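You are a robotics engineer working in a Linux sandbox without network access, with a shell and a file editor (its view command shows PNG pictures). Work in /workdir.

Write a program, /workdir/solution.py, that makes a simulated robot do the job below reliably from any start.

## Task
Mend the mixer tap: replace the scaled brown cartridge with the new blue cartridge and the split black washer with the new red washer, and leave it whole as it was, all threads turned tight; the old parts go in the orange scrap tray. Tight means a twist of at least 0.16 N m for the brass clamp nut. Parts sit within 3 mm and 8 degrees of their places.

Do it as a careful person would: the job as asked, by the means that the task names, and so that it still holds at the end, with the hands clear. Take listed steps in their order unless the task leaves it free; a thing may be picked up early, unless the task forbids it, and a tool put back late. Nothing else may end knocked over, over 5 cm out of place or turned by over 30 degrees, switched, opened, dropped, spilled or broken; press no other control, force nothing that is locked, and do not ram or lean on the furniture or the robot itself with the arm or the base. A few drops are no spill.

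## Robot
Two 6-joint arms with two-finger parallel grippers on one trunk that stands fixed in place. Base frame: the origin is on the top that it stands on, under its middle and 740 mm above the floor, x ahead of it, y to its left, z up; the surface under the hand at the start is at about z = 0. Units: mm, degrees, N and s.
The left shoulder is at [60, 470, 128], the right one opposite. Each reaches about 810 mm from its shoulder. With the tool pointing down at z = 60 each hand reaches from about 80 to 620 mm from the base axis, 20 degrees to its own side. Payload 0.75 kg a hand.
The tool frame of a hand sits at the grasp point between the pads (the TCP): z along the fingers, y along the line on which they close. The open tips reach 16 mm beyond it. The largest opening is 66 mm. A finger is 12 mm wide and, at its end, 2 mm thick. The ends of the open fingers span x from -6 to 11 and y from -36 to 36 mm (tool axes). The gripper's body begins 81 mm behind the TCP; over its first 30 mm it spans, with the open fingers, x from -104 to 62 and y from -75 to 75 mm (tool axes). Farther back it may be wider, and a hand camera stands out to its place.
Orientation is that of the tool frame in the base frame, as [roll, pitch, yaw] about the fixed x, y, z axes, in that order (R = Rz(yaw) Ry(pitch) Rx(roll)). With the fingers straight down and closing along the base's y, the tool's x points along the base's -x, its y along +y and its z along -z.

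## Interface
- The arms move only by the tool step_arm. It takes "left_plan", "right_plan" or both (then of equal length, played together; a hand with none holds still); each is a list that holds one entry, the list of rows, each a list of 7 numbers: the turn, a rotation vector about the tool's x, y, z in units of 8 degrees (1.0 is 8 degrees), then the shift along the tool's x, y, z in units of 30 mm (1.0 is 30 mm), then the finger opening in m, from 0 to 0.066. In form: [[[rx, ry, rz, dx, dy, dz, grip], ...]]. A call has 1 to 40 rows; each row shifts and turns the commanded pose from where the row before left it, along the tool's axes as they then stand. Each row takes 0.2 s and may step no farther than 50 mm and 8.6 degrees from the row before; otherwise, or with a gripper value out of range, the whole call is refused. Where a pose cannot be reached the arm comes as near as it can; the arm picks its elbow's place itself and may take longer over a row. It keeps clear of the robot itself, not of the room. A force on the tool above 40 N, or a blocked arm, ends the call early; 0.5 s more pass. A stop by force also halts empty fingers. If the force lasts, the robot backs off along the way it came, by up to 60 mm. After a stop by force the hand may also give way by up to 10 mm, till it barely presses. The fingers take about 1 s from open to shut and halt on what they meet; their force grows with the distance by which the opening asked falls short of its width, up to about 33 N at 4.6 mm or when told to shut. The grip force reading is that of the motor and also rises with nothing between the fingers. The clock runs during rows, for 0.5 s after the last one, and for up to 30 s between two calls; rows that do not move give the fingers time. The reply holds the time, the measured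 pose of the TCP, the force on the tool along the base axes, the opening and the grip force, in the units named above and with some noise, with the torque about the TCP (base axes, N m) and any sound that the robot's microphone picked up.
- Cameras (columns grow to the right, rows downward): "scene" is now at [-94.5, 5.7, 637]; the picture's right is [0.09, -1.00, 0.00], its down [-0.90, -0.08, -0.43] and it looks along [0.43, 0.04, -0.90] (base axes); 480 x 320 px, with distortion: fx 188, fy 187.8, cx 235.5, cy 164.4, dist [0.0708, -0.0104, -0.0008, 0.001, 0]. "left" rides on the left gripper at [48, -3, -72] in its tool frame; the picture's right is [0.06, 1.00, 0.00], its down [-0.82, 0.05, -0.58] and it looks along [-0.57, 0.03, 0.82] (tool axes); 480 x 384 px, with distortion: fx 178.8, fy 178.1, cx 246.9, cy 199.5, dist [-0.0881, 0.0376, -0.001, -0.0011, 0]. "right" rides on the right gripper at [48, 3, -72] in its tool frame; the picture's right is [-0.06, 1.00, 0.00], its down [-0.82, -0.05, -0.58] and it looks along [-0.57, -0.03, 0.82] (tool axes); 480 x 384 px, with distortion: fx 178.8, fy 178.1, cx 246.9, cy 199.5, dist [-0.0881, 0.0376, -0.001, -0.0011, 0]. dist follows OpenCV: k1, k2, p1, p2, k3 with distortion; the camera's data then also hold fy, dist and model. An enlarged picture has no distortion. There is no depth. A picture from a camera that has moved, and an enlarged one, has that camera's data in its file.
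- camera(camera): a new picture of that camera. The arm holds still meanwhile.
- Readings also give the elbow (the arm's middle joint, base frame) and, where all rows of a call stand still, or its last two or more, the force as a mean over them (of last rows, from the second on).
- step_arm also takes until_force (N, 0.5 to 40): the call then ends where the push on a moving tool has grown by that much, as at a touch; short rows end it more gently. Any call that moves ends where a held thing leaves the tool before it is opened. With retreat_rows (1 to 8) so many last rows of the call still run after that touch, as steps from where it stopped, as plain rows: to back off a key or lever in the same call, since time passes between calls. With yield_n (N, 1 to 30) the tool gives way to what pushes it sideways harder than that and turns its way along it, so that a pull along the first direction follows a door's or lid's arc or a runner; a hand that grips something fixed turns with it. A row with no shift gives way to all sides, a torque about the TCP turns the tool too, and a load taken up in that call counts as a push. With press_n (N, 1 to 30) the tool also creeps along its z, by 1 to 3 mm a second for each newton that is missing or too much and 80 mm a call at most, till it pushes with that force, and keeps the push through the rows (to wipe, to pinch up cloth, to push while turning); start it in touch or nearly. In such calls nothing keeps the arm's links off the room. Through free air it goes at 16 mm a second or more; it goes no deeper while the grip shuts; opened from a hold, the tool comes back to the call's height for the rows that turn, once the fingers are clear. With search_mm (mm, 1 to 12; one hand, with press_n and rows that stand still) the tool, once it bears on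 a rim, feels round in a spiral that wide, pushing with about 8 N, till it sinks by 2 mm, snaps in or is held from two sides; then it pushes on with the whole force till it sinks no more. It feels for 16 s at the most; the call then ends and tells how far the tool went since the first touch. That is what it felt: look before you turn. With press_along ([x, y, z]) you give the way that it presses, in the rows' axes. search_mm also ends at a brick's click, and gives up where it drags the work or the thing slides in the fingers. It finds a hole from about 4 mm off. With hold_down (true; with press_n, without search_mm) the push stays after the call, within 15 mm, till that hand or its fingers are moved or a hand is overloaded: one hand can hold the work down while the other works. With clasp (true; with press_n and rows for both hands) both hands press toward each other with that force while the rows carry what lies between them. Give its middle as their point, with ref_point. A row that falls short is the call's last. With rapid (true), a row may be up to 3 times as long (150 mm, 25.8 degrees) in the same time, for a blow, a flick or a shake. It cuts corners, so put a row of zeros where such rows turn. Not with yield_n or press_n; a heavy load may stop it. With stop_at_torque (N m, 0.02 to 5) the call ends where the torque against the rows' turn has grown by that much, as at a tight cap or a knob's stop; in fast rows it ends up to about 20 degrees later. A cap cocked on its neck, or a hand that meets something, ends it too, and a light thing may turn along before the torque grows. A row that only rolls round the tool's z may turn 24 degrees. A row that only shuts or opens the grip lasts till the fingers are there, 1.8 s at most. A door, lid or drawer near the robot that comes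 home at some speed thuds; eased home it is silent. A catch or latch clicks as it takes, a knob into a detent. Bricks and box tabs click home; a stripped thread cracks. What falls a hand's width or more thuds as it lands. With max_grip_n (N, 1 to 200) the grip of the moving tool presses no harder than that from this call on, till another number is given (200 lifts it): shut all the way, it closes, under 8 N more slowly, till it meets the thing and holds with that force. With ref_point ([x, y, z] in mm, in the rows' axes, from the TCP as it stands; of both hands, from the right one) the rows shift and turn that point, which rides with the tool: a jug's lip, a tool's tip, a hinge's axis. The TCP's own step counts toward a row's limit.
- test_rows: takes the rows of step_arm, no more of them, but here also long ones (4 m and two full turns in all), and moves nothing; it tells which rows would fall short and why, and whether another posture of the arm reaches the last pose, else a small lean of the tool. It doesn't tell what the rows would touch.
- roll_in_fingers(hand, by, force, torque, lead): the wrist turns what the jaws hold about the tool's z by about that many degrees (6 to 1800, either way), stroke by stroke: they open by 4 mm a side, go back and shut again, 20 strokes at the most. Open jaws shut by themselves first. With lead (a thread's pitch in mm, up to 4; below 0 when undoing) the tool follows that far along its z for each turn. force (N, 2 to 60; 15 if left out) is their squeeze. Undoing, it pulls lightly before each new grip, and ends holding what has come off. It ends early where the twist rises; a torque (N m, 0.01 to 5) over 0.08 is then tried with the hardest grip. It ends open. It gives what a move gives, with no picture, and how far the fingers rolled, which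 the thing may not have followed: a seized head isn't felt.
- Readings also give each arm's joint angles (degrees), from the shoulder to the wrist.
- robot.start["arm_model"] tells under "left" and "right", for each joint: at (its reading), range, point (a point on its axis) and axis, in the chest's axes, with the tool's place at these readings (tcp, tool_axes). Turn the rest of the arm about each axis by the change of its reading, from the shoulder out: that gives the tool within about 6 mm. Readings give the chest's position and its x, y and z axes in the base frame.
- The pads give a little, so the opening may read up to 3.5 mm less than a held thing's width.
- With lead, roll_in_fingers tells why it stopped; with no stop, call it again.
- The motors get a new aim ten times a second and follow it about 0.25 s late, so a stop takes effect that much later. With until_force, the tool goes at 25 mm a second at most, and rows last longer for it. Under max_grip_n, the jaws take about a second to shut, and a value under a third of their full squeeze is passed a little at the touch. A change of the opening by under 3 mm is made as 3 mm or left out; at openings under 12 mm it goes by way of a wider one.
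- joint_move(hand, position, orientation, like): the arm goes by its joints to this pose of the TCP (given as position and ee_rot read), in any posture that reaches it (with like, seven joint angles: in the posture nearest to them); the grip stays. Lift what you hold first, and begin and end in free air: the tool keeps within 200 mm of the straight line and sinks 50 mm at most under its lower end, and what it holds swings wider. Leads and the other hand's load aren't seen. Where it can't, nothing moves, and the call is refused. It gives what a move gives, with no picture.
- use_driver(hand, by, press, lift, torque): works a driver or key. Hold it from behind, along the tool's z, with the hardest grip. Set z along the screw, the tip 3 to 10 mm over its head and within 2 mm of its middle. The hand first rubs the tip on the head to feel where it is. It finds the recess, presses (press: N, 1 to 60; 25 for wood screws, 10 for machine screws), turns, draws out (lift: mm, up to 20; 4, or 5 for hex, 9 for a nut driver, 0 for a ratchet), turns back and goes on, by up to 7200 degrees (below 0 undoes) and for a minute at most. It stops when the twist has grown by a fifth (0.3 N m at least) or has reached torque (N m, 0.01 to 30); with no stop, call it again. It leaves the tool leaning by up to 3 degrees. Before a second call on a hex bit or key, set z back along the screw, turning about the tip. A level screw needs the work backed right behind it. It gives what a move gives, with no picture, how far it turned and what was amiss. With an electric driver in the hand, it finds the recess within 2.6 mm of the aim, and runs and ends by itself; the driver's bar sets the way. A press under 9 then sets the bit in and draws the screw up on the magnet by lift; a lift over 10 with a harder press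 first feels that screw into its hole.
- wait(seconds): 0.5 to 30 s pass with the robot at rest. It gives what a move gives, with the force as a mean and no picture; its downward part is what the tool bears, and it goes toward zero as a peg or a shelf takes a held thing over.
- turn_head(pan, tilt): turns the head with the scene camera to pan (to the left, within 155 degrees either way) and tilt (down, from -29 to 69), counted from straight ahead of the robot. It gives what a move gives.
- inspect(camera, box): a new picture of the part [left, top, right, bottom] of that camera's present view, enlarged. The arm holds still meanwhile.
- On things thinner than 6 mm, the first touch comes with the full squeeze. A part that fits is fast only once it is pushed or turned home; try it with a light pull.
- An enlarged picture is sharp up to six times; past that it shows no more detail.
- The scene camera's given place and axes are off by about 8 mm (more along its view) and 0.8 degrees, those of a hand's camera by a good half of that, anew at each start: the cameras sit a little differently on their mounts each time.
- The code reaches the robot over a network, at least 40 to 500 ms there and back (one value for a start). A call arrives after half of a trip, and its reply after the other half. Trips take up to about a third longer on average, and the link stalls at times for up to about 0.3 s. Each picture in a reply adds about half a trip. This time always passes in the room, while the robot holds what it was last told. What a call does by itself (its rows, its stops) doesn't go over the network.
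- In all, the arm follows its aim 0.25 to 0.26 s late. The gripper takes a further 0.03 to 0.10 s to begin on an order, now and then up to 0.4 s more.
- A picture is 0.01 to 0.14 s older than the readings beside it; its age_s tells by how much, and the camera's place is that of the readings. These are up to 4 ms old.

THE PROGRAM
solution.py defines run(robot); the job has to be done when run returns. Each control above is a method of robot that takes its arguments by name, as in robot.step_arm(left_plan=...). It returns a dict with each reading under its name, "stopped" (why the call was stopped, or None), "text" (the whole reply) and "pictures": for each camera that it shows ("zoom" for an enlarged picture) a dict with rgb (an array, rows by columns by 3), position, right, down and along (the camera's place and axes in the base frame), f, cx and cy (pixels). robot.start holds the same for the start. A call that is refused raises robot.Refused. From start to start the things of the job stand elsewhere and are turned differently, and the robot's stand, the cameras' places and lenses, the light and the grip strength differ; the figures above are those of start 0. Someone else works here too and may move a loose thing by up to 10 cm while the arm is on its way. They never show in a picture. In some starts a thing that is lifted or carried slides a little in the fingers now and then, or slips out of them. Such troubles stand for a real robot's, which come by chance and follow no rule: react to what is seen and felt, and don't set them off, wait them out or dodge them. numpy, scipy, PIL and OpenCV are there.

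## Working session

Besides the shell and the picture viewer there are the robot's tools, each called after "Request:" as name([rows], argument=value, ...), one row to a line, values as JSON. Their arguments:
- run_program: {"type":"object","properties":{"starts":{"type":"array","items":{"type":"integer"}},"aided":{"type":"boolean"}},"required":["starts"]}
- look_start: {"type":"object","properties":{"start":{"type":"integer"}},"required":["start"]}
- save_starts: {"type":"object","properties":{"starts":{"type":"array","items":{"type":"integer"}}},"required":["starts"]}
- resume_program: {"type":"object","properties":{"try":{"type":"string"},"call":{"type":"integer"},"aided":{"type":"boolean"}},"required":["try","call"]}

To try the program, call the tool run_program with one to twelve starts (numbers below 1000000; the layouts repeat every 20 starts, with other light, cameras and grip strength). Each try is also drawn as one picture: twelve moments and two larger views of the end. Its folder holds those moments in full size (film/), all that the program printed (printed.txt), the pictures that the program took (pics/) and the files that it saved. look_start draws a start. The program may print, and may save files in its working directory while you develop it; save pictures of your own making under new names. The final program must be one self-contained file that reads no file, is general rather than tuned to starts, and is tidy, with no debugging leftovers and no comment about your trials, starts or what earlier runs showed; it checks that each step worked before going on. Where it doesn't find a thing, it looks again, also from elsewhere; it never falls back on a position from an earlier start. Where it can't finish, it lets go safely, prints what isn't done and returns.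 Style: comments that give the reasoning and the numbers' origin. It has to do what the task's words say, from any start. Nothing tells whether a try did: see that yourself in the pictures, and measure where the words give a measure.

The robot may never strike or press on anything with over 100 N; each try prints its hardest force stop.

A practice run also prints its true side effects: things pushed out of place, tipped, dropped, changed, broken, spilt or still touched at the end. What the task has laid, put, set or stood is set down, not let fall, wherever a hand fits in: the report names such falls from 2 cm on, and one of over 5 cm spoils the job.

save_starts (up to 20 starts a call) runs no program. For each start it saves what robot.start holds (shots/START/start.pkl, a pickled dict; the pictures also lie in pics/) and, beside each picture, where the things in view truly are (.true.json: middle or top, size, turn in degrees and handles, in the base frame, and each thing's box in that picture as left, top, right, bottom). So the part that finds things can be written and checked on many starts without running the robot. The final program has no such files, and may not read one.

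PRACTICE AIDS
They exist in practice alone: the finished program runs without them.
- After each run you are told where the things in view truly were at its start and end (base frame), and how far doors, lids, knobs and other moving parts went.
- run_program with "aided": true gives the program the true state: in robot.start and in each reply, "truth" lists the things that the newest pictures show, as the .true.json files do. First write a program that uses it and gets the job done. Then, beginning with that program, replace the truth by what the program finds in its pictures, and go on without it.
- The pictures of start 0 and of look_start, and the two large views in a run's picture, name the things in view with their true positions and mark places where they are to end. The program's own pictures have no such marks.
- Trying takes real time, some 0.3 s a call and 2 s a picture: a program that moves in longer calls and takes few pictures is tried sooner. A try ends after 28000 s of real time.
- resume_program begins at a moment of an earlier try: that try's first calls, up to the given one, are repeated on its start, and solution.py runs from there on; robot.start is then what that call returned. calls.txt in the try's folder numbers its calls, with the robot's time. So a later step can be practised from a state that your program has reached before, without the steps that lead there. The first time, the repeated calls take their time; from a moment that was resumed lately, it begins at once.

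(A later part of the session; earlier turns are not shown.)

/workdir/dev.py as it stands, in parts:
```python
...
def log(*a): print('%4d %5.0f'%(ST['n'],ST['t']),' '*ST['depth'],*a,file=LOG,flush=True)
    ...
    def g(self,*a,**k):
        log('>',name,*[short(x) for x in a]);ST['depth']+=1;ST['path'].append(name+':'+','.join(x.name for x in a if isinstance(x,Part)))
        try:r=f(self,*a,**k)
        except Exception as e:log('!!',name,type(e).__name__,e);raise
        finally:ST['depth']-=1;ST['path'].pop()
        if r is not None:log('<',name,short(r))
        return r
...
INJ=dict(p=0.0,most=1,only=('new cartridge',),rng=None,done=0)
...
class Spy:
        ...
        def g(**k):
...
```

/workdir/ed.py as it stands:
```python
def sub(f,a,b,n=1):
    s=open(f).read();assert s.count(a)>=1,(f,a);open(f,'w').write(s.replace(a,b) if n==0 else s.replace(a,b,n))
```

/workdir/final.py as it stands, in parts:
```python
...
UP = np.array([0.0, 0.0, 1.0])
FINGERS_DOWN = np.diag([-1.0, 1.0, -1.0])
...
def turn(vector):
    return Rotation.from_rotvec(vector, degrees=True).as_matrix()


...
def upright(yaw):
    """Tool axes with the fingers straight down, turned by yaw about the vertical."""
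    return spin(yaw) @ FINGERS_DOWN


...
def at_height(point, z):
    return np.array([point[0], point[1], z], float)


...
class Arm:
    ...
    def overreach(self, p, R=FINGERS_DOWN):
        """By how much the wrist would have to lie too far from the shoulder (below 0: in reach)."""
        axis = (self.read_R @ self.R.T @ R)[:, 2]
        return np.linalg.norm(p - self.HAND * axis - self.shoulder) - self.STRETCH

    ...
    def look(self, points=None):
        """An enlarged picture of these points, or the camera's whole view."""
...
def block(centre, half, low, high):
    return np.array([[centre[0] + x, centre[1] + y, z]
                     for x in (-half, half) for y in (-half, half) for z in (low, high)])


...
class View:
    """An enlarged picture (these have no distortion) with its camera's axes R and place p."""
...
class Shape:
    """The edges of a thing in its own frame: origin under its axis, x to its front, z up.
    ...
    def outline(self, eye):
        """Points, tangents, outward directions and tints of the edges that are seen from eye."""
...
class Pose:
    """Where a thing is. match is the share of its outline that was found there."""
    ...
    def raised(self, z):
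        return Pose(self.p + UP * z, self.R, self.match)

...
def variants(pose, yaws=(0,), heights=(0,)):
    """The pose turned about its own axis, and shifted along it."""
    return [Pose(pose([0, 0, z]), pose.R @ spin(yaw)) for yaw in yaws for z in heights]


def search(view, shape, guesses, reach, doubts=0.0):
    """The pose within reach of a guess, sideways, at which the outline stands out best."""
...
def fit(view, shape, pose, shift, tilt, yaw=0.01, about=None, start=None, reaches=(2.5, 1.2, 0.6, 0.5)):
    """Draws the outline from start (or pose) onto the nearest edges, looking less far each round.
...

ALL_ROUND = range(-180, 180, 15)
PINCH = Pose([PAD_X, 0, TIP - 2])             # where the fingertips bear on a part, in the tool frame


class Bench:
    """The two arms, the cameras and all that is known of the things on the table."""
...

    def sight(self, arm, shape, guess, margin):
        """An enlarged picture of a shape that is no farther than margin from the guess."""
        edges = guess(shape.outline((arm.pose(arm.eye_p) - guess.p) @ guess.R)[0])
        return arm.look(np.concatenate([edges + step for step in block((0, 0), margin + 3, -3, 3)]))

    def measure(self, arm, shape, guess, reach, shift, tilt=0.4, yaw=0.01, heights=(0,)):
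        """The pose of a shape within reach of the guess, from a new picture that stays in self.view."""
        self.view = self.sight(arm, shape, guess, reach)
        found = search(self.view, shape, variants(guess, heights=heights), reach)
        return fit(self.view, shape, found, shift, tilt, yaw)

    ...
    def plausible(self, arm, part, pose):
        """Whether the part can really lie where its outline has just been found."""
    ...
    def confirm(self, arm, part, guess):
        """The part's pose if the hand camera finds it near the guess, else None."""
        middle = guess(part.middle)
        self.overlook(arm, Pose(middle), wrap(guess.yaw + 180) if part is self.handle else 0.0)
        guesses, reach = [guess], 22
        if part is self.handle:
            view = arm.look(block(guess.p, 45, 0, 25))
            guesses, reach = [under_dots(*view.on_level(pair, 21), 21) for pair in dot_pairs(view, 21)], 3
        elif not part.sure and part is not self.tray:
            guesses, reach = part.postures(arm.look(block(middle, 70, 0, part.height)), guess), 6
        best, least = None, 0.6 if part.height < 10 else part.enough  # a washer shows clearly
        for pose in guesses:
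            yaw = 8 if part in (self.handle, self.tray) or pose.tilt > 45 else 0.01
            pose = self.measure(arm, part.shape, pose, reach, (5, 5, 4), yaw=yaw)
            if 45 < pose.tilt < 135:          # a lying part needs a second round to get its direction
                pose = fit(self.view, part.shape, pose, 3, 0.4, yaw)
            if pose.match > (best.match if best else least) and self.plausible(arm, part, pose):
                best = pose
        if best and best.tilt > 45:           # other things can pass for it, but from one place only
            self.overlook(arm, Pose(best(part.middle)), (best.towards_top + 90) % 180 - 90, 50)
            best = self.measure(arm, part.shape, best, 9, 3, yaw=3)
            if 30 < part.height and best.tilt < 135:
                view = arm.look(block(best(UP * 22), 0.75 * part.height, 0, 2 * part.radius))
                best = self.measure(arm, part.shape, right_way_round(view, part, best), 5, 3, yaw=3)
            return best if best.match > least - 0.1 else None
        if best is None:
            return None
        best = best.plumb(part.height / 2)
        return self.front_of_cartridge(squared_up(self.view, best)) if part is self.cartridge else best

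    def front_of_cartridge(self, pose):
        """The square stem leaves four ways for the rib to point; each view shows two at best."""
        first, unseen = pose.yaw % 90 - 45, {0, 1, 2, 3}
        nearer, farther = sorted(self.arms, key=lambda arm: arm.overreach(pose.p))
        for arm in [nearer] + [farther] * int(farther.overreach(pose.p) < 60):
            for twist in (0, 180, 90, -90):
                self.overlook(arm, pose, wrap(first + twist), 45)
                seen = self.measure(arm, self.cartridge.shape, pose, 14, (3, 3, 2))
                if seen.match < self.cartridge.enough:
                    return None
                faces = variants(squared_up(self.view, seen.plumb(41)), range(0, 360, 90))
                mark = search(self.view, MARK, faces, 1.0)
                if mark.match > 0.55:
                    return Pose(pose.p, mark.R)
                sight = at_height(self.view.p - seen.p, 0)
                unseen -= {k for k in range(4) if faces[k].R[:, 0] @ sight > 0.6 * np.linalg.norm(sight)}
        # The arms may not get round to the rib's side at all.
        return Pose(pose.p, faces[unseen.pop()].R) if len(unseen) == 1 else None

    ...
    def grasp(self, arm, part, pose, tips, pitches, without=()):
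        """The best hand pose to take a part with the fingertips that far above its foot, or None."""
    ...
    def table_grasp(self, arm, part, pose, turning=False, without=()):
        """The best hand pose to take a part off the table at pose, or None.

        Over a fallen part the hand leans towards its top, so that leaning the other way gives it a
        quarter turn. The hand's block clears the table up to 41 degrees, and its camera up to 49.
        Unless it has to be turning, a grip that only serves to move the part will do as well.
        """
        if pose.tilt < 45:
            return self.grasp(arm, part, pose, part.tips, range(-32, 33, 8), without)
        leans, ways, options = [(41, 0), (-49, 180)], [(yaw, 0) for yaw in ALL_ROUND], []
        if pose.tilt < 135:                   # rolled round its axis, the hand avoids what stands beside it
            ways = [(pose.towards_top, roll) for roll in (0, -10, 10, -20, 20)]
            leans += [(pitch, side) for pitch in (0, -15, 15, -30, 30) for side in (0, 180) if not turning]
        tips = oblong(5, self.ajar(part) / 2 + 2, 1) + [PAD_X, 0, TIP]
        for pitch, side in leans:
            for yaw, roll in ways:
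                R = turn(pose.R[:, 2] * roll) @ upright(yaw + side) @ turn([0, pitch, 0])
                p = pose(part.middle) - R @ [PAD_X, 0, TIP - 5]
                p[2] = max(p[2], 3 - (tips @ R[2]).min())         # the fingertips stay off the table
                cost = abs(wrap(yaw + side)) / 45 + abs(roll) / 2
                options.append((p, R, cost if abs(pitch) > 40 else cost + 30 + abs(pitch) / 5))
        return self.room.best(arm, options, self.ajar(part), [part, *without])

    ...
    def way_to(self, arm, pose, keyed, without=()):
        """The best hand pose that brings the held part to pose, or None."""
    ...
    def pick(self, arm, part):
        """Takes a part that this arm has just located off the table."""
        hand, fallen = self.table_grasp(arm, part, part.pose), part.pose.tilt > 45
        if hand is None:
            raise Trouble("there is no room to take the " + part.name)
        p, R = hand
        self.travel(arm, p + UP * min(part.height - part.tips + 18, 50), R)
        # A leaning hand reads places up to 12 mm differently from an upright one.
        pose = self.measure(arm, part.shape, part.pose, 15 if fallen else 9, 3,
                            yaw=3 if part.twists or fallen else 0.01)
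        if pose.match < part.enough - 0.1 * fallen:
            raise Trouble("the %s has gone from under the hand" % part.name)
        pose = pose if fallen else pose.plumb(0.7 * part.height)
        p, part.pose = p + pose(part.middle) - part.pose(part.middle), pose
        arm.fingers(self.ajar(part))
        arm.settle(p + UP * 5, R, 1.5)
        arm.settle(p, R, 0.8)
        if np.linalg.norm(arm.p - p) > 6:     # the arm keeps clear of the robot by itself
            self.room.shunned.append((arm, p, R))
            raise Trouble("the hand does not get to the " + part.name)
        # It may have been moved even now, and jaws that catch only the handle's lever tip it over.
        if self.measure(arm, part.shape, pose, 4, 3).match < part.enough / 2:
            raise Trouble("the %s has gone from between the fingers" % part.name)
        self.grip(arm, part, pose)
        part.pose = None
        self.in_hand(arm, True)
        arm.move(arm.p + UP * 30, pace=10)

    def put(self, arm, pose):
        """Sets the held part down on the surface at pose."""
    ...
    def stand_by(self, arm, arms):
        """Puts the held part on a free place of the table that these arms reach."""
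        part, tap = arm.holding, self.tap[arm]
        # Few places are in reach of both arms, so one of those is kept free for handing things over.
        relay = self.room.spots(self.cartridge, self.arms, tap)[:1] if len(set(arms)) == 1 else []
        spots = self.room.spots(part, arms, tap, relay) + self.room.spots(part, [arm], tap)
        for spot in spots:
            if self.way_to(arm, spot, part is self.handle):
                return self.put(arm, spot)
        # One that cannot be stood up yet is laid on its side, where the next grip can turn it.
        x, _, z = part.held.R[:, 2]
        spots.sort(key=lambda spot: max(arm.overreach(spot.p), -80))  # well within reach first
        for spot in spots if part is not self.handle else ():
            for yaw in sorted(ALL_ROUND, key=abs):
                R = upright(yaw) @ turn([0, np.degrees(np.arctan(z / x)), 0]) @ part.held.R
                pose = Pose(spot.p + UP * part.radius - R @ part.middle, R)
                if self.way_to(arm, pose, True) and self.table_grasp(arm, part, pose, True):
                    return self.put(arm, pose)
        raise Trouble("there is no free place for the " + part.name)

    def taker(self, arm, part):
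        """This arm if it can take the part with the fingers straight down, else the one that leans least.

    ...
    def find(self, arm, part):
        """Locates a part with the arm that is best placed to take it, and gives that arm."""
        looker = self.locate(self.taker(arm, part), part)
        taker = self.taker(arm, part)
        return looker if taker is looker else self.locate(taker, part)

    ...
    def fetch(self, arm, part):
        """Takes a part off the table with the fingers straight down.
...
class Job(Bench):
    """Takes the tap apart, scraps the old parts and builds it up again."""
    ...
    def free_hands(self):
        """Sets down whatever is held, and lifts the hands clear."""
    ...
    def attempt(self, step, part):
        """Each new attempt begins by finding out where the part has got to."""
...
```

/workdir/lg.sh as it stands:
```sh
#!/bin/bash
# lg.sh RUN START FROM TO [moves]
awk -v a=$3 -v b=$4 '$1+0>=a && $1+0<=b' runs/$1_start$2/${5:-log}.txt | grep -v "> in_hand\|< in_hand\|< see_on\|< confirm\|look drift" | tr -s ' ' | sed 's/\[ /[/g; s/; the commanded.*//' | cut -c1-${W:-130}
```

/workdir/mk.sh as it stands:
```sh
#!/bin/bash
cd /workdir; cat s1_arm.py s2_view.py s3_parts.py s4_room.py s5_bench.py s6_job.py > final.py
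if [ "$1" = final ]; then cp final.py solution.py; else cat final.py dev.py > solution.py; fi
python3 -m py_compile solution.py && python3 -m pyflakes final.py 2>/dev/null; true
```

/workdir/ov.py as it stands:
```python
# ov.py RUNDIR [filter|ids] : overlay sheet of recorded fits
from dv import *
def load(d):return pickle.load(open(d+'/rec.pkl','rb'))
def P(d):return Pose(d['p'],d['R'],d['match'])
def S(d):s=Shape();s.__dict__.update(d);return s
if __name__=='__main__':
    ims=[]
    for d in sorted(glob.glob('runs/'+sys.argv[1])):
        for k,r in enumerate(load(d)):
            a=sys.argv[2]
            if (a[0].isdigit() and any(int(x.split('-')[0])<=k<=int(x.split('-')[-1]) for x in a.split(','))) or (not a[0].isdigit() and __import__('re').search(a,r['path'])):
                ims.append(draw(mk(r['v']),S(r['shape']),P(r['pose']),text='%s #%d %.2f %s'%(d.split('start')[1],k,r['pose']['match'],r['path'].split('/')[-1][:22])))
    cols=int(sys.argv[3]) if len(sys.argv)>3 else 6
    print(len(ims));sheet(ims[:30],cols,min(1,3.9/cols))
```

```bash
cd /workdir && grep -n "> confirm\|> locate" runs/049_start217/log.txt | sed -n '/cartridge/p' | head -6 | cut -c1-110; cat > /tmp/e3.py <<'E'
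import sys; sys.path.insert(0,'/workdir')
from ed import sub
f='s5_bench.py'
sub(f,'''        x, _, z = part.held.R[:, 2]
        spots.sort(key=lambda spot: max(arm.overreach(spot.p), -80))  # well within reach first
        for spot in spots if part is not self.handle else ():
            for yaw in sorted(ALL_ROUND, key=abs):
                R = upright(yaw) @ turn([0, np.degrees(np.arctan(z / x)), 0]) @ part.held.R
                pose = Pose(spot.p + UP * part.radius - R @ part.middle, R)
                if self.way_to(arm, pose, True) and self.table_grasp(arm, part, pose, True):
                    return self.put(arm, pose)
''','''        x, _, z = part.held.R[:, 2]
        pitch, washer = np.degrees(np.arctan(z / x)), part.height < 10
        if washer:                            # on its rim it falls flat from a lean of 14 degrees (8 mm in 32)
            pitch -= np.copysign(35, pitch)
        spots.sort(key=lambda spot: max(arm.overreach(spot.p), -80))  # well within reach first
        for spot in spots if part is not self.handle else ():
            for yaw in sorted(ALL_ROUND, key=abs):
                R = upright(yaw) @ turn([0, pitch, 0]) @ part.held.R
                pose = Pose(spot.p + UP * part.radius - R @ part.middle, R)
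                if self.way_to(arm, pose, True) and (washer or self.table_grasp(arm, part, pose, True)):
                    return self.put(arm, pose)
''')
sub(f,'''                seen = self.measure(arm, self.cartridge.shape, pose, 14, (3, 3, 2))
''','''                seen = self.measure(arm, self.cartridge.shape, pose, APART, (3, 3, 2))
''')
sub(f,'''        guesses, reach = [guess], 22
''','''        guesses, reach = [guess], APART
''')
sub(f,'''ALL_ROUND = range(-180, 180, 15)
''','''ALL_ROUND = range(-180, 180, 15)
APART = 24                                    # by up to this much two cameras differ about a place
''')
E
python3 /tmp/e3.py && ./mk.sh && cat > dev2.py <<'E'


def edge_test(self):
    self.attempt(self.survey,None)
    part=self.washer;rng=INJ['rng']
    for k in range(3):
        try:
            arm=self.find(self.main,part)
            tg=Bench.table_grasp
            hand=None
            for pit in(-44,-42,-40):
                hand=hand or self.grasp(arm,part,part.pose,part.tips,(pit,))
            if hand is None:log('!! no leaning grasp');self.fetch(arm,part);self.stand_by(arm,[arm]);continue
            Bench.table_grasp=lambda *a,**kk:hand
            try:self.pick(arm,part)
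            finally:Bench.table_grasp=tg
            spots=self.room.spots(part,[arm],self.tap[arm]);rng.shuffle(spots);yaws=list(ALL_ROUND);rng.shuffle(yaws);done=False
            for spot in spots:
                for yaw in yaws:
                    R=upright(yaw)@turn([0,41,0])@part.held.R
                    pose=Pose(spot.p+UP*part.radius-R@part.middle,R)
                    if not done and self.way_to(arm,pose,True):self.put(arm,pose);done=True
            log('!! EDGE set',done);part.sure=False;part.pose=Pose(at_height(part.pose.p,0))
            self.attempt(lambda p:self.fetch(self.main,p),part)
            log('!! EDGE fetched')
            self.stand_by(self.main,[self.main])
        except Trouble as e:
            log('!! EDGE fail',e);self.free_hands();part.sure=False
Job.run=edge_test
E
cat final.py dev.py dev2.py > solution.py
```

```text
183: 227   290    > locate l new cartridge
184: 227   290     > confirm l new cartridge P[154.1 -62.6   0.0] y-180 t0.0 m535.33
189: 240   313     > confirm l new cartridge P[158.5 -56.1   0.0] y-180 t0.0 m566.19
208: 252   333     > confirm l new cartridge P[166.9 -55.5   0.0] y-180 t0.0 m514.58
233: 280   363     > confirm l new cartridge P[153.8 -63.5   0.0] y-180 t0.0 m549.72
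252: 288   377     > confirm l new cartridge P[333.8 154.5   0.8] y0 t0.0 m0.00
```

Request:
run_program(starts=[15,6,18,2], aided=true)

```text
start 15: the program ran to its end; ended at 154 s after 109 calls; force stops 0; side effects: none; picture: runs/050_start15/film.png
truly, at the start (base frame, mm): new blue cartridge middle [162.0, -269.0, 41.0], turned -73.0 degrees; new red washer middle [319.0, -309.0, 4.0], turned 0.0 degrees; chrome shroud middle [330.0, -50.0, 108.0], turned -90.0 degrees; mixer handle middle [299.0, -50.0, 145.0], turned -90.0 degrees; scrap tray top [286.0, 219.0, 4.0], turned -112.0 degrees; orange scrap tray middle [286.0, 219.0, 13.0], turned -112.0 degrees; leaflet middle [578.0, -180.0, 133.0], turned -80.0 degrees
truly, at the end (base frame, mm): new blue cartridge middle [162.0, -269.0, 41.0], turned -73.0 degrees; new red washer middle [325.0, -205.0, 4.0], turned -61.0 degrees; chrome shroud middle [330.0, -50.0, 108.0], turned -90.0 degrees; mixer handle middle [299.0, -50.0, 145.0], turned -90.0 degrees; scrap tray top [286.0, 219.0, 4.0], turned -112.0 degrees; leaflet middle [578.0, -180.0, 133.0], turned -80.0 degrees; orange scrap tray middle [286.0, 219.0, 13.0], turned -112.0 degrees

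start 6: the program ran to its end; ended at 93 s after 61 calls; force stops 0; side effects: none; picture: runs/050_start6/film.png
truly, at the start (base frame, mm): new blue cartridge middle [141.0, -213.0, 41.0], turned 115.0 degrees; new red washer middle [216.0, -268.0, 4.0], turned -72.0 degrees; chrome shroud middle [180.0, -50.0, 108.0], turned -90.0 degrees; mixer handle middle [149.0, -50.0, 145.0], turned -90.0 degrees; scrap tray top [147.0, 260.0, 4.0], turned -95.0 degrees; leaflet middle [459.0, -134.0, 133.0], turned -72.0 degrees; orange scrap tray middle [147.0, 260.0, 13.0], turned -95.0 degrees
truly, at the end (base frame, mm): new blue cartridge middle [141.0, -213.0, 41.0], turned 115.0 degrees; new red washer middle [216.0, -268.0, 4.0], turned -72.0 degrees; chrome shroud middle [180.0, -50.0, 108.0], turned -90.0 degrees; mixer handle middle [149.0, -50.0, 145.0], turned -90.0 degrees; scrap tray top [147.0, 260.0, 4.0], turned -95.0 degrees; orange scrap tray middle [147.0, 260.0, 13.0], turned -95.0 degrees; leaflet middle [459.0, -134.0, 133.0], turned -72.0 degrees

start 18: the program ran to its end; ended at 479 s after 461 calls; force stops 0; side effects: none; picture: runs/050_start18/film.png
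truly, at the start (base frame, mm): new blue cartridge middle [320.0, -150.0, 41.0], turned 13.0 degrees; new red washer middle [440.0, 58.0, 4.0], turned -19.0 degrees; chrome shroud middle [330.0, 0.0, 108.0], turned -90.0 degrees; mixer handle middle [299.0, 0.0, 145.0], turned -90.0 degrees; scrap tray top [212.0, 212.0, 4.0], turned -98.0 degrees; orange scrap tray middle [212.0, 212.0, 13.0], turned -98.0 degrees; leaflet middle [636.0, 20.0, 133.0], turned -84.0 degrees
truly, at the end (base frame, mm): new blue cartridge middle [320.0, -150.0, 41.0], turned 13.0 degrees; new red washer middle [217.0, -197.0, 15.0], turned 61.0 degrees; chrome shroud middle [330.0, 0.0, 108.0], turned -90.0 degrees; mixer handle middle [299.0, 0.0, 145.0], turned -90.0 degrees; scrap tray top [212.0, 212.0, 4.0], turned -98.0 degrees; orange scrap tray middle [212.0, 212.0, 13.0], turned -98.0 degrees

start 2: the program ran to its end; ended at 433 s after 267 calls; force stops 0; side effects: none; picture: runs/050_start2/film.png
truly, at the start (base frame, mm): new blue cartridge middle [154.0, -116.0, 41.0], turned -81.0 degrees; new red washer middle [224.0, -211.0, 4.0], turned 60.0 degrees; chrome shroud middle [280.0, -50.0, 108.0], turned -90.0 degrees; mixer handle middle [249.0, -50.0, 145.0], turned -90.0 degrees; scrap tray top [185.0, 256.0, 4.0], turned -96.0 degrees; leaflet middle [491.0, 2.0, 133.0], turned -94.0 degrees; orange scrap tray middle [185.0, 256.0, 13.0], turned -96.0 degrees
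truly, at the end (base frame, mm): new blue cartridge middle [154.0, -116.0, 41.0], turned -81.0 degrees; new red washer middle [258.0, -211.0, 4.0], turned 0.0 degrees; chrome shroud middle [280.0, -50.0, 108.0], turned -90.0 degrees; mixer handle middle [249.0, -50.0, 145.0], turned -90.0 degrees; scrap tray top [185.0, 256.0, 4.0], turned -96.0 degrees; orange scrap tray middle [185.0, 256.0, 13.0], turned -96.0 degrees; leaflet middle [491.0, 2.0, 133.0], turned -94.0 degrees
```

```bash
cd /workdir && for s in 15 6 18 2; do echo == $s; grep "!!\|STOP\|T new red\|> put\|shut" runs/050_start$s/log.txt | tr -s ' ' | sed 's/\[ /[/g' | awk '/T new red/{if($0~/ t (0|90|180) \[/ && prevT!~/xx/){k=$0; sub(/^ *[0-9]+ [0-9]+/,"",k); print}; next} {print}' | cut -c1-110 | head -${N:-42}; done
```

```text
== 15
 4 6 T new red washer [319.0, -309.0, 4.0] y 0.0 t 0 [0.0, 8.0]
 47 62 shut r 27.6 at [306.0 -298.5 12.5] yaw -75
 49 64 > put r P[324.0 -200.0 15.6] y-180 t84.5 m0.00
 62 86 !! EDGE set True
 66 96 T new red washer [312.0, -199.0, 4.0] y -62.0 t 180 [0.0, 8.0]
 77 110 shut r 27.4 at [311.4 -193.4 18.2] yaw 1
 78 110 T new red washer [312.0, -198.0, 4.0] y -61.0 t 180 [0.0, 8.0]
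 79 112 !! EDGE fetched
 79 112 > put r P[320.0 -200.0 0.0] y-180 t0.0 m0.00
 80 112 T new red washer [313.0, -198.0, 35.0] y -61.0 t 180 [31.0, 39.0]
 93 128 T new red washer [325.0, -205.0, 4.0] y -61.0 t 180 [0.0, 8.0]
 97 134 !! pick Trouble the new washer has gone from under the hand
 97 134 !! EDGE fail the new washer has gone from under the hand
 107 149 !! pick Trouble the new washer has gone from under the hand
 107 149 !! EDGE fail the new washer has gone from under the hand
== 6
 4 6 T new red washer [216.0, -268.0, 4.0] y -72.0 t 0 [0.0, 8.0]
 39 54 !! pick Trouble the new washer has gone from under the hand
 39 54 !! EDGE fail the new washer has gone from under the hand
 49 71 !! pick Trouble the new washer has gone from under the hand
 49 71 !! EDGE fail the new washer has gone from under the hand
 59 89 !! pick Trouble the new washer has gone from under the hand
 59 89 !! EDGE fail the new washer has gone from under the hand
== 18
 4 6 T new red washer [440.0, 58.0, 4.0] y -19.0 t 0 [0.0, 8.0]
 47 59 shut l 26.9 at [438.6 68.4 20.0] yaw -91
 48 59 T new red washer [436.0, 55.0, 4.0] y -30.0 t 0 [0.0, 8.0]
 49 61 > put l P[348.0 206.5 15.6] y60 t84.8 m0.00
 50 61 T new red washer [432.0, 58.0, 29.0] y -31.0 t 0 [25.0, 33.0]
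 60 78 !! EDGE set True
 64 84 T new red washer [346.0, 211.0, 15.0] y 150.0 t 90 [-6.0, 37.0]
 77 105 shut l 27.2 at [353.4 216.1 30.0] yaw -120
 78 105 T new red washer [347.0, 211.0, 16.0] y 150.0 t 90 [-5.0, 37.0]
 79 107 > put l P[163.3 60.0 13.7] y0 t55.0 m0.00
 80 107 T new red washer [346.0, 211.0, 46.0] y 151.0 t 90 [25.0, 67.0]
 98 134 T new red washer [166.0, 55.0, 4.0] y -120.0 t 0 [0.0, 8.0]
 114 148 shut r 27.4 at [168.6 54.7 18.4] yaw 0
 115 148 T new red washer [166.0, 53.0, 4.0] y -119.0 t 0 [0.0, 8.0]
 116 150 !! EDGE fetched
 116 150 > put r P[420.0 -150.0 0.0] y180 t0.0 m0.00
 132 169 T new red washer [419.0, -150.0, 4.0] y -121.0 t 0 [0.0, 8.0]
 142 184 shut r 27.2 at [413.0 -155.8 16.3] yaw 90
 143 184 T new red washer [417.0, -150.0, 4.0] y -119.0 t 0 [0.0, 8.0]
 144 185 > put r P[194.0 -90.0 15.6] y180 t84.5 m0.00
 145 185 T new red washer [416.0, -151.0, 31.0] y -119.0 t 0 [27.0, 35.0]
 160 206 !! EDGE set True
 164 215 T new red washer [191.0, -97.0, 15.0] y -89.0 t 90 [-6.0, 37.0]
 178 230 shut r 26.9 at [194.2 -96.6 26.6] yaw 1
 179 230 T new red washer [191.0, -99.0, 16.0] y -89.0 t 90 [-5.0, 37.0]
 180 231 > put r P[417.2 -148.3 18.3] y-30 t125.0 m0.00
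 181 231 T new red washer [190.0, -99.0, 46.0] y -89.0 t 90 [25.0, 67.0]
 200 255 T new red washer [428.0, -157.0, 4.0] y -60.0 t 0 [0.0, 8.0]
 214 269 shut r 27.2 at [431.7 -156.3 17.3] yaw -0
 215 269 T new red washer [428.0, -158.0, 4.0] y -60.0 t 0 [0.0, 8.0]
 216 271 !! EDGE fetched
 216 271 > put r P[420.0 -150.0 0.0] y180 t0.0 m0.00
 233 289 T new red washer [420.0, -150.0, 4.0] y -60.0 t 0 [0.0, 8.0]
 242 303 shut r 26.9 at [414.4 -157.8 17.6] yaw 90
 243 303 T new red washer [418.0, -150.0, 4.0] y -60.0 t 0 [0.0, 8.0]
 244 305 > put r P[223.5 -192.0 15.6] y150 t84.7 m0.00
 257 322 !! EDGE set True
 261 330 T new red washer [217.0, -197.0, 15.0] y 61.0 t 90 [-6.0, 37.0]
 311 374 !! locate Trouble the new washer is not in sight
 311 374 !! fetch Trouble the new washer is not in sight
 348 400 !! locate Trouble the new washer is not in sight
 348 400 !! fetch Trouble the new washer is not in sight
== 2
 5 8 T new red washer [224.0, -211.0, 4.0] y 60.0 t 0 [0.0, 8.0]
 48 78 shut r 26.6 at [220.1 -218.9 18.3] yaw 90
 49 78 T new red washer [223.0, -211.0, 4.0] y 61.0 t 0 [0.0, 8.0]
 50 81 > put r P[178.1 -256.5 15.6] y-61 t84.6 m0.00
 51 81 T new red washer [224.0, -212.0, 37.0] y 61.0 t 0 [33.0, 41.0]
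 69 114 !! EDGE set True
 73 121 T new red washer [183.0, -259.0, 15.0] y -149.0 t 90 [-6.0, 37.0]
 87 148 shut r 26.2 at [182.7 -248.3 23.5] yaw 121
 88 148 T new red washer [182.0, -259.0, 16.0] y -149.0 t 90 [-6.0, 37.0]
 89 151 > put r P[260.0 -210.0 0.0] y179 t0.0 m0.00
 90 151 T new red washer [180.0, -263.0, 45.0] y -149.0 t 90 [24.0, 66.0]
 104 178 T new red washer [262.0, -218.0, 4.0] y 45.0 t 180 [0.0, 8.0]
 119 200 shut r 27.2 at [268.3 -218.7 18.9] yaw -0
 120 200 T new red washer [262.0, -219.0, 4.0] y 45.0 t 180 [0.0, 8.0]
 121 203 !! EDGE fetched
 121 203 > put r P[260.0 -210.0 0.0] y179 t0.0 m0.00
 122 203 T new red washer [262.0, -220.0, 33.0] y 45.0 t 180 [29.0, 37.0]
 138 227 T new red washer [256.0, -211.0, 4.0] y 44.0 t 180 [0.0, 8.0]
 149 245 shut r 26.6 at [251.0 -207.2 23.3] yaw 15
 150 245 T new red washer [257.0, -212.0, 4.0] y 46.0 t 180 [0.0, 8.0]
 151 248 > put r P[163.8 68.9 15.7] y164 t85.5 m0.00
 152 248 T new red washer [254.0, -215.0, 33.0] y 46.0 t 180 [29.0, 37.0]
 152 248 !! put Trouble the hand cannot bring the new washer to its place
 152 248 !! EDGE fail the hand cannot bring the new washer to its place
 152 248 > put r P[260.0 -210.0 0.0] y179 t0.0 m0.00
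 153 248 T new red washer [255.0, -215.0, 33.0] y 46.0 t 180 [29.0, 37.0]
 168 272 T new red washer [262.0, -219.0, 4.0] y 45.0 t 180 [0.0, 8.0]
 181 293 shut r 27.5 at [256.1 -214.0 23.9] yaw 15
 183 296 > put r P[156.6 -208.0 15.6] y-30 t84.8 m0.00
 184 296 T new red washer [263.0, -219.0, 33.0] y 46.0 t 180 [29.0, 37.0]
 198 320 !! EDGE set True
 202 327 T new red washer [162.0, -207.0, 15.0] y 60.0 t 90 [-6.0, 37.0]
 220 358 shut r 27.5 at [155.5 -198.6 26.7] yaw 142
 222 361 > put r P[260.0 -210.0 0.0] y179 t0.0 m0.00
 223 361 T new red washer [163.0, -209.0, 46.0] y 60.0 t 90 [24.0, 67.0]
 239 391 T new red washer [257.0, -218.0, 4.0] y 3.0 t 0 [0.0, 8.0]
 252 411 shut r 27.5 at [263.1 -218.7 16.3] yaw 0
 253 411 T new red washer [257.0, -219.0, 4.0] y 2.0 t 0 [0.0, 8.0]
 254 414 !! EDGE fetched
 254 414 > put r P[260.0 -210.0 0.0] y179 t0.0 m0.00
 255 414 T new red washer [254.0, -219.0, 36.0] y 2.0 t 0 [32.0, 40.0]
```

```bash
cd /workdir && W=120 ./lg.sh 050 18 258 290 | awk '{ if ($0 ~ /fit#/) {n=$1; c[n]++; split($0,a," m"); m=substr(a[2],1,4)+0; if (m>0.3) print} else print}' | head -40; W=120 ./lg.sh 050 6 30 40 | head -8
```

```text
 258 323 > confirm r new washer P[222.6 -191.7 0.0] y0 t0.0 m0.00
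 261 330 T new red washer [217.0, -197.0, 15.0] y 61.0 t 90 [-6.0, 37.0]
 261 330 fit#82 s0.62 P[215.2 -194.0 16.2] y-29 t90.3 m0.50 d [0.3 -1.1 0.2] rot [0.1 0.3 -19.2]
 261 330 fit#86 s0.64 P[222.2 -197.2 15.8] y150 t89.8 m0.45 d [0.8 1.5 -0.2] rot [0.2 0.2 19.6]
 261 330 fit#87 s0.90 P[222.0 -197.8 16.2] y151 t89.7 m0.52 d [-0.3 -2.2 0.2] rot [0.1 0.2 0.6]
 261 330 fit#88 s0.63 P[222.0 -197.8 16.2] y151 t89.7 m0.52 d [-0.7 -3.5 0.2] rot [0.1 0.2 -19.0]
 261 330 fit#92 s0.65 P[215.5 -193.2 15.8] y-30 t90.2 m0.47 d [-0.8 -0.7 -0.2] rot [0.1 0.2 19.5]
 261 330 fit#93 s0.91 P[215.2 -194.0 16.2] y-29 t90.3 m0.52 d [-0.2 -2.3 0.2] rot [0.1 0.2 0.6]
 263 330 fit#95 s0.72 P[221.8 -196.9 19.5] y151 t89.5 m0.50 d [-0.2 0.9 3.4] rot [0.1 0.2 0.7]
 263 330 fit#96 s0.50 P[220.7 -198.0 21.5] y150 t89.0 m0.56 d [-1.1 -1.0 1.9] rot [0.3 0.5 -1.4]
 265 333 > confirm r new washer P[221.9 -196.6 0.0] y180 t0.0 m518.54
 267 334 fit#97 s0.64 P[215.7 -193.6 16.1] y-29 t90.2 m0.45 d [-0.3 -1.5 0.1] rot [0.1 0.2 -19.0]
 267 334 fit#101 s0.64 P[221.6 -197.0 15.7] y141 t89.9 m0.35 d [1.0 0.8 -0.3] rot [0.0 0.0 11.4]
 267 334 fit#102 s0.90 P[222.5 -197.5 16.2] y151 t89.8 m0.49 d [1.0 -0.8 0.2] rot [0.1 0.2 0.6]
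 267 334 fit#103 s0.65 P[222.5 -197.4 16.1] y151 t89.8 m0.45 d [-1.4 -3.9 0.1] rot [0.1 0.2 -19.0]
 267 334 fit#107 s0.65 P[216.0 -192.7 16.1] y-30 t90.2 m0.47 d [0.5 0.8 0.1] rot [0.1 0.1 19.5]
 267 334 fit#108 s0.89 P[215.7 -193.6 16.3] y-29 t90.2 m0.49 d [1.1 -1.0 0.3] rot [0.1 0.2 0.6]
 269 334 fit#110 s0.70 P[222.0 -197.2 19.0] y151 t89.6 m0.38 d [-0.4 0.3 2.8] rot [0.1 0.2 0.5]
 269 334 fit#111 s0.38 P[220.8 -197.8 20.7] y151 t89.1 m0.37 d [-1.3 -0.6 1.8] rot [0.2 0.4 0.1]
 271 342 > confirm r new washer P[215.7 -195.6 0.0] y180 t0.0 m504.07
 273 347 fit#112 s0.65 P[214.5 -193.8 16.0] y-29 t90.3 m0.48 d [0.8 1.1 0.0] rot [0.1 0.3 -19.1]
 273 347 fit#116 s0.65 P[221.4 -197.3 15.7] y148 t89.8 m0.41 d [1.2 1.4 -0.3] rot [0.1 0.1 18.4]
 273 347 fit#117 s0.86 P[221.4 -197.3 15.8] y150 t89.7 m0.48 d [0.3 -1.6 -0.2] rot [0.1 0.3 0.1]
 273 347 fit#118 s0.67 P[221.3 -197.7 16.1] y151 t89.7 m0.51 d [-0.3 -3.3 0.1] rot [0.1 0.3 -19.1]
 273 347 fit#122 s0.65 P[214.7 -193.1 16.0] y-31 t90.2 m0.51 d [-0.4 -0.5 0.0] rot [0.1 0.2 19.4]
 273 347 fit#123 s0.88 P[214.7 -193.4 15.8] y-30 t90.3 m0.49 d [0.5 -1.7 -0.2] rot [0.1 0.3 0.1]
 275 347 fit#125 s0.74 P[221.8 -197.7 17.5] y150 t89.6 m0.45 d [0.5 0.1 1.4] rot [0.1 0.1 -0.7]
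 275 347 fit#126 s0.45 P[221.4 -197.6 18.7] y150 t89.3 m0.43 d [-0.4 0.0 1.2] rot [0.1 0.2 -0.1]
 285 351 > confirm r new washer P[221.3 -199.0 0.0] y180 t0.0 m580.13
 287 354 fit#127 s0.63 P[214.1 -192.5 15.6] y-20 t90.0 m0.32 d [0.5 0.1 -0.4] rot [0.0 0.0 -9.6]
 287 354 fit#131 s0.62 P[222.2 -196.2 15.9] y150 t89.7 m0.51 d [0.2 2.0 -0.1] rot [0.2 0.2 20.0]
 287 354 fit#132 s0.88 P[221.8 -196.9 16.3] y151 t89.7 m0.52 d [0.9 0.2 0.3] rot [0.1 0.2 0.7]
 287 354 fit#133 s0.65 P[221.5 -195.1 15.6] y160 t90.0 m0.31 d [0.0 -1.2 -0.4] rot [0.0 0.0 -9.7]
 287 354 fit#138 s0.90 P[215.0 -193.1 16.3] y-29 t90.3 m0.52 d [1.0 0.0 0.3] rot [0.1 0.2 0.7]
 289 354 fit#140 s0.71 P[222.1 -197.1 18.3] y151 t89.5 m0.49 d [0.3 -0.1 2.0] rot [0.1 0.2 0.4]
 289 354 fit#141 s0.49 P[221.7 -196.8 20.0] y151 t89.1 m0.52 d [-0.4 0.2 1.8] rot [0.2 0.3 0.3]
 290 357 > confirm l new washer P[227.4 176.9 0.0] y0 t0.0 m0.00
 33 45 search#2 P[373.6 -162.2 -0.7] y-164 t0.0 m0.88
 33 45 search#3 P[370.8 -170.7 -0.7] y-162 t0.0 m0.88
 33 45 > locate r new washer
 33 45 > confirm r new washer P[213.9 -276.9 0.0] y180 t0.0 m616.95
 35 47 fit#4 s1.00 P[214.7 -269.8 0.4] y180 t0.1 m1.00 d [0.8 7.2 0.4] rot [-0.0 -0.1 0.0]
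 35 47 < locate r
 35 47 > pick r new washer
 39 54 fit#5 s0.13 P[219.5 -263.8 1.8] y180 t0.0 m0.19 d [4.8 6.0 1.4] rot [0.0 -0.0 -0.0]
```

```bash
cd /workdir && python3 ov.py 050_start18 87,96,111,126 4 >/dev/null; cp /tmp/m.png /tmp/m1.png; python3 ov.py 049_start215 145,176,258,259 4 > /dev/null; python3 -c "
from PIL import Image
a,b=Image.open('/tmp/m1.png'),Image.open('/tmp/m.png');w=max(a.width,b.width);c=Image.new('RGB',(w,a.height+b.height));c.paste(a,(0,0));c.paste(b,(0,a.height));c.thumbnail((1400,900));c.save('/tmp/m.png');print(c.size)"
```

```text
(1400, 559)
```

View /tmp/m.png

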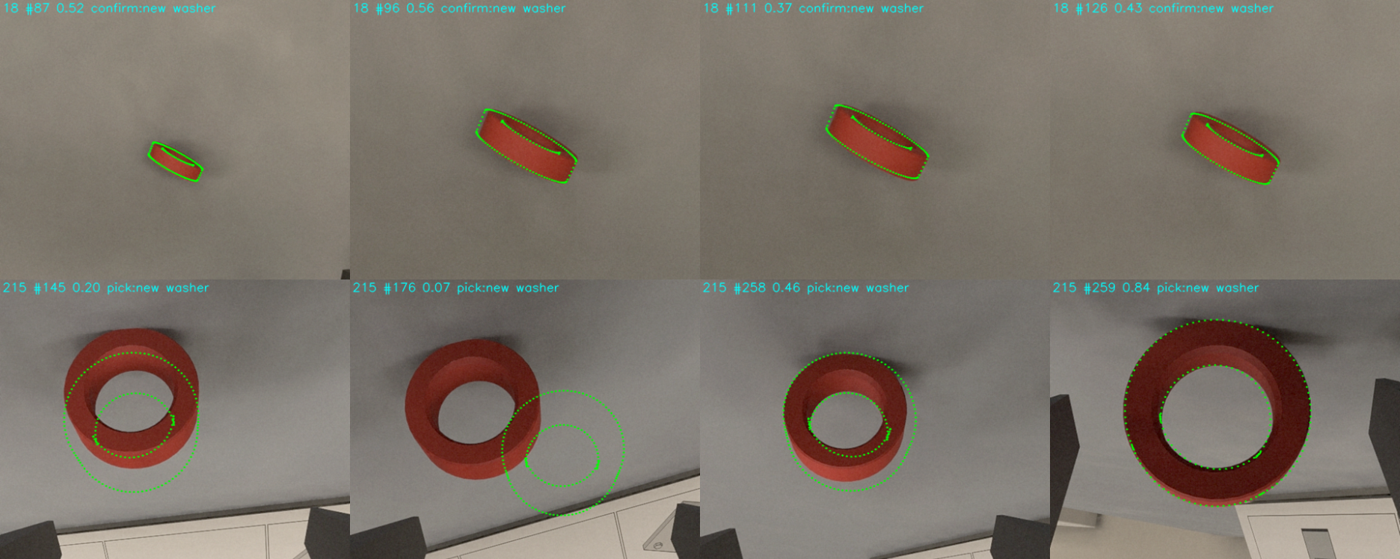

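```bash
cd /workdir && cat > /tmp/e4.py <<'E'
import sys; sys.path.insert(0,'/workdir')
from ed import sub
f='s5_bench.py'
sub(f,'''    def sight(self, arm, shape, guess, margin):
        """An enlarged picture of a shape that is no farther than margin from the guess."""
        edges = guess(shape.outline((arm.pose(arm.eye_p) - guess.p) @ guess.R)[0])
        return arm.look(np.concatenate([edges + step for step in block((0, 0), margin + 3, -3, 3)]))
''','''    def sight(self, arm, shape, guess, margin, lift=3):
        """An enlarged picture of a shape that is within margin of the guess, and lift in height."""
        edges = guess(shape.outline((arm.pose(arm.eye_p) - guess.p) @ guess.R)[0])
        return arm.look(np.concatenate([edges + step for step in block((0, 0), margin + 3, -lift, lift)]))
''')
sub(f,'''        self.view = self.sight(arm, shape, guess, reach)
        found = search(self.view, shape, variants(guess, heights=heights), reach)
''','''        self.view = self.sight(arm, shape, guess, reach, max(3, *heights))
        found = search(self.view, shape, [guess.raised(z) for z in heights], reach)
''')
sub(f,'''        best, least = None, 0.6 if part.height < 10 else part.enough  # a washer shows clearly
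''','''        best, least = None, 0.6 if part.height < 10 else part.enough  # a washer shows clearly
''')
sub(f,'''            if pose.match > (best.match if best else least) and self.plausible(arm, part, pose):
                best = pose
''','''            edge_on = part.height < 10 and pose.tilt > 45             # then its bore does not show
            if pose.match > (best.match if best else least - 0.25 * edge_on):
                best = pose if self.plausible(arm, part, pose) else best
''')
sub(f,'''        leans, ways, options = [(41, 0), (-49, 180)], [(yaw, 0) for yaw in ALL_ROUND], []
''','''        leans = [(41, 0), (-49, 180)] if part.height > 10 else []     # a washer topples by itself
        ways, options = [(yaw, 0) for yaw in ALL_ROUND], []
''')
sub(f,'''        # A leaning hand reads places up to 12 mm differently from an upright one.
        pose = self.measure(arm, part.shape, part.pose, 15 if fallen else 9, 3,
                            yaw=3 if part.twists or fallen else 0.01)
''','''        # A leaning hand reads places up to 15 mm differently from an upright one, and heights by 9 mm.
        lean = Pose(p, R @ FINGERS_DOWN).tilt
        pose = self.measure(arm, part.shape, part.pose, 9 + lean / 6 + 2 * fallen, 3,
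                            yaw=3 if part.twists or fallen else 0.01,
                            heights=(0, -3, 3, -6, 6, -9, 9)[:1 + 2 * int(lean / 13)])
''')
sub(f,'''        if washer:                            # on its rim it falls flat from a lean of 14 degrees (8 mm in 32)
''','''        if washer:                            # it falls flat from a lean of 14 degrees (8 mm in 32)
''')
E
python3 /tmp/e4.py && ./mk.sh && cat > /tmp/lean.py <<'E'
import sys,glob,pickle,numpy as np
sys.path.insert(0,'/workdir')
import final as F
np.set_printoptions(precision=1,suppress=True,linewidth=200)
def P(d):return F.Pose(d['p'],d['R'],d['match'])
def V(v):
    w=F.View.__new__(F.View);w.rgb=v['rgb'].astype(np.float32);w.f=v['f'];w.centre=v['centre'];w.R=v['R'];w.p=v['p'];w.size=np.array(w.rgb.shape[1::-1]);w.hand=v['hand'];w.layers={};return w
for d in sorted(glob.glob('/workdir/runs/04[4589]_start*')+glob.glob('/workdir/runs/050_start*')):
    try:R=pickle.load(open(d+'/rec.pkl','rb'))
    except Exception as e:continue
    for k,r in enumerate(R):
        last=r['path'].split('/')[-1]
        if not last.startswith('pick') or r['v']['hand'] is None:continue
        if k and R[k-1]['path']==r['path'] :continue
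        lean=F.Pose([0,0,0],r['v']['hand'][1]@F.FINGERS_DOWN).tilt
        if lean<14:continue
        sh=F.Shape(**r['shape']);g=P(r['guess']);v=V(r['v']);fallen=g.tilt>45
        f=F.search(v,sh,[g.raised(z) for z in (0,-3,3,-6,6,-9,9)[:1+2*int(lean/13)]],9+lean/6+2*fallen)
        n=F.fit(v,sh,f,*r['args'],**r['kw']);o=P(r['pose'])
        nx=R[k+1] if k+1<len(R) and R[k+1]['path']==r['path'] else None
        print(d[-12:],k,last[5:14],'lean%2.0f'%lean,'F' if fallen else ' ','old %.2f'%o.match,o.p-g.p,'new %.2f'%n.match,n.p-g.p,('2nd %.2f %s'%(nx['pose']['match'],nx['pose']['p']-g.p)) if nx else '')
E
timeout 550 python3 /tmp/lean.py 2>&1 | tr -s ' ' | sed 's/\[ /[/g; s/_start/:/' | tail -48
```

```text
044:121 42 old cartr lean41 F old 0.49 [5.8 -6.7 -1.6] new 0.49 [5.5 -6.7 -1.6] 
044:126 84 shroud lean49 F old 0.35 [2.7 -5.1 -4.1] new 0.48 [12.2 -3.5 -7.9] 
044:126 119 shroud lean30 F old 0.22 [7.6 1.9 -0.9] new 0.20 [10.9 2.9 -4.2] 
044:130 88 shroud lean41 F old 0.52 [-6.5 3.3 -2.6] new 0.53 [-5.2 1.8 2.1] 
044:130 97 shroud lean41 F old 0.33 [-5.9 1.7 -2.8] new 0.45 [-5.1 4.2 -10.2] 
045:124 50 old cartr lean41 F old 0.48 [0.3 -2.1 4.7] new 0.47 [0.3 -2.1 4.7] 2nd 0.46 [0.4 -2.4 4.5]
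045:126 114 shroud lean30 F old 0.44 [7.3 2.6 -1.6] new 0.42 [7.2 2.5 -2. ] 2nd 0.40 [9.9 5.5 -2.8]
045:126 132 shroud lean30 F old 0.41 [7.5 2. -1. ] new 0.42 [5.8 1. -9.7] 2nd 0.40 [12.1 6.4 2.6]
045:126 150 shroud lean30 F old 0.41 [7.6 2.1 -0.1] new 0.42 [7.1 1.8 -2.7] 2nd 0.41 [11.7 6. 3.5]
045:126 169 shroud lean30 F old 0.43 [7.3 2.3 -1.2] new 0.39 [5.9 1.3 -8.5] 2nd 0.38 [9.9 5.3 -2.6]
045:126 188 shroud lean30 F old 0.45 [7. 2.2 -1.6] new 0.42 [5.6 1.3 -9. ] 2nd 0.37 [10.7 5.8 1.1]
045:128 115 nut lean49 F old 0.50 [8.4 3.4 4. ] new 0.77 [8.5 2.2 5.6] 
045:128 128 nut lean41 F old 0.55 [6.6 6.8 1.6] new 0.57 [6.6 6.8 1.4] 
045:128 154 nut lean49 F old 0.80 [3.6 4.5 2.3] new 0.81 [3.6 4.5 2.4] 2nd 0.66 [3.6 4.6 1.5]
045:135 72 old cartr lean15 F old 0.58 [-1.6 -4. -0.5] new 0.57 [-1.6 -4. -0.5] 2nd 0.54 [-1.7 -4.4 -0.2]
045:135 82 old cartr lean49 F old 0.32 [3.2 -9.7 -2.2] new 0.69 [-0.9 -10.4 9.5] 
045:135 93 old cartr lean49 F old 0.32 [2.5 -9.7 -2.2] new 0.69 [-1.1 -10.5 9.7] 
045:135 104 old cartr lean49 F old 0.34 [1.5 -9.9 -2.1] new 0.70 [-1.1 -10.4 9.4] 2nd 0.29 [3.3 -6.3 -0.6]
045:135 157 old cartr lean49 F old 0.23 [0.3 -9.8 -0.7] new 0.67 [-0.4 -10.5 9.4] 
045:138 66 old cartr lean15 F old 0.56 [0.4 -1.4 -0.9] new 0.56 [0.4 -1.4 -0.9] 2nd 0.49 [0.6 -1. 0. ]
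048:143 89 new cartr lean45 F old 0.61 [-2.9 -6.8 -2.9] new 0.62 [-2.8 -6.8 -3.3] 
048:143 114 new cartr lean49 F old 0.91 [-6.8 -5.4 -0.8] new 0.91 [-6.8 -5.4 -0.8] 2nd 0.70 [-6.7 -6.5 -0.4]
048:145 91 new cartr lean49 F old 0.87 [-4.4 2.4 2.7] new 0.88 [-4.4 2.4 2.8] 2nd 0.77 [-4.9 2.9 2.8]
048:149 93 new cartr lean50 F old 1.00 [4.1 1.2 2.5] new 1.00 [4.4 -0.1 3.9] 
048:149 107 new cartr lean41 F old 0.58 [2.8 2.6 1.6] new 0.58 [2.9 2.4 2.3] 
048:149 132 new cartr lean52 F old 0.82 [3.9 2. 3.9] new 0.82 [3.9 1.9 4. ] 2nd 0.75 [4.2 1.9 4.2]
049:215 95 new washe lean49 F old 0.92 [10.8 -4.3 -2.2] new 0.91 [10.7 -4.3 -2.2] 2nd 1.00 [10.4 -4.9 -2.9]
049:215 145 new washe lean49 F old 0.20 [-5.8 -11.1 -3.7] new 0.98 [-6.7 -10.7 -9.5] 
049:215 176 new washe lean50 F old 0.07 [4.8 8. 0.6] new 0.98 [-6.8 -11.8 -9.5] 
049:215 217 new washe lean49 F old 0.06 [-8. 13.6 0.3] new 0.99 [-6.3 -10.3 -10.2] 
049:215 258 new washe lean49 F old 0.46 [-7.8 -2.2 -7.5] new 0.98 [-4.8 -7.6 -12.4] 2nd 0.84 [-4.7 -8.6 -12.8]
/050:15 5 new washe lean44 old 0.91 [-6.5 -3.5 -7.4] new 0.91 [-6.4 -4.1 -7.7] 2nd 0.73 [-6.5 -4.1 -7.6]
/050:15 31 new washe lean44 old 0.34 [-6.5 -5.4 -0.1] new 0.93 [-6.1 -6.5 -8.3] 
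/050:15 47 new washe lean44 old 0.34 [-6.4 -5.7 0. ] new 0.91 [-6. -6.8 -8. ] 
/050:18 5 new washe lean44 old 0.92 [2.4 -3.2 0.8] new 0.92 [2.4 -3.2 0.8] 2nd 0.84 [3.3 -3.6 2.7]
/050:18 26 new washe lean49 F old 0.98 [6.2 -3. 1.2] new 0.98 [6.2 -3. 1.2] 2nd 1.00 [6.5 -3.6 1.3]
/050:18 41 new washe lean44 old 0.96 [-4.4 1.1 -4.8] new 0.96 [-4.5 1.3 -5. ] 2nd 0.82 [-4.5 2. -4.5]
/050:18 77 new washe lean44 old 0.96 [-4. 0.3 -4.7] new 0.96 [-4.1 0.6 -4.9] 2nd 0.82 [-4.4 1.2 -4.7]
s/050:2 5 new washe lean44 old 0.88 [-7.1 2.1 -1.6] new 0.91 [-7.1 2.3 -1.7] 2nd 0.75 [-6.9 2.5 -1.1]
s/050:2 26 new washe lean41 F old 0.77 [2.4 1.4 -0.5] new 0.78 [2.4 1.4 -0.4] 2nd 0.90 [2. 1.3 -1.6]
s/050:2 53 new washe lean44 old 0.94 [0.6 5.7 2.8] new 0.93 [0.4 5.6 2.9] 2nd 0.82 [0.1 5.7 2.8]
s/050:2 74 new washe lean44 old 0.92 [1. 6.1 3.2] new 0.91 [0.8 6.1 3.3] 2nd 0.78 [-0.1 5.9 3.3]
s/050:2 95 new washe lean45 F old 0.77 [0.2 4.8 2. ] new 0.79 [-0.3 4.6 4. ] 2nd 0.85 [-0.1 4.6 2.4]
s/050:6 5 new washe lean45 old 0.19 [4.8 6. 1.4] new 0.93 [9. 2.9 4.7] 
s/050:6 21 new washe lean44 old 0.24 [4.8 7. 0.9] new 0.91 [9.2 3. 4.4] 
s/050:6 37 new washe lean44 old 0.25 [5.7 3.9 1.2] new 0.91 [9.3 2.9 4.2] 
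```

```bash
cd /workdir && cat > /tmp/e5.py <<'E'
import sys; sys.path.insert(0,'/workdir')
from ed import sub
f='s5_bench.py'
sub(f,'''        found = search(self.view, shape, [guess.raised(z) for z in heights], reach)
''','''        doubts = 0.001 * np.square(heights)   # a faint outline stays at the height of the guess
        found = search(self.view, shape, [guess.raised(z) for z in heights], reach, doubts)
''')
E
python3 /tmp/e5.py && ./mk.sh && cat final.py dev.py dev2.py > solution.py
```

```text
(no output)
```

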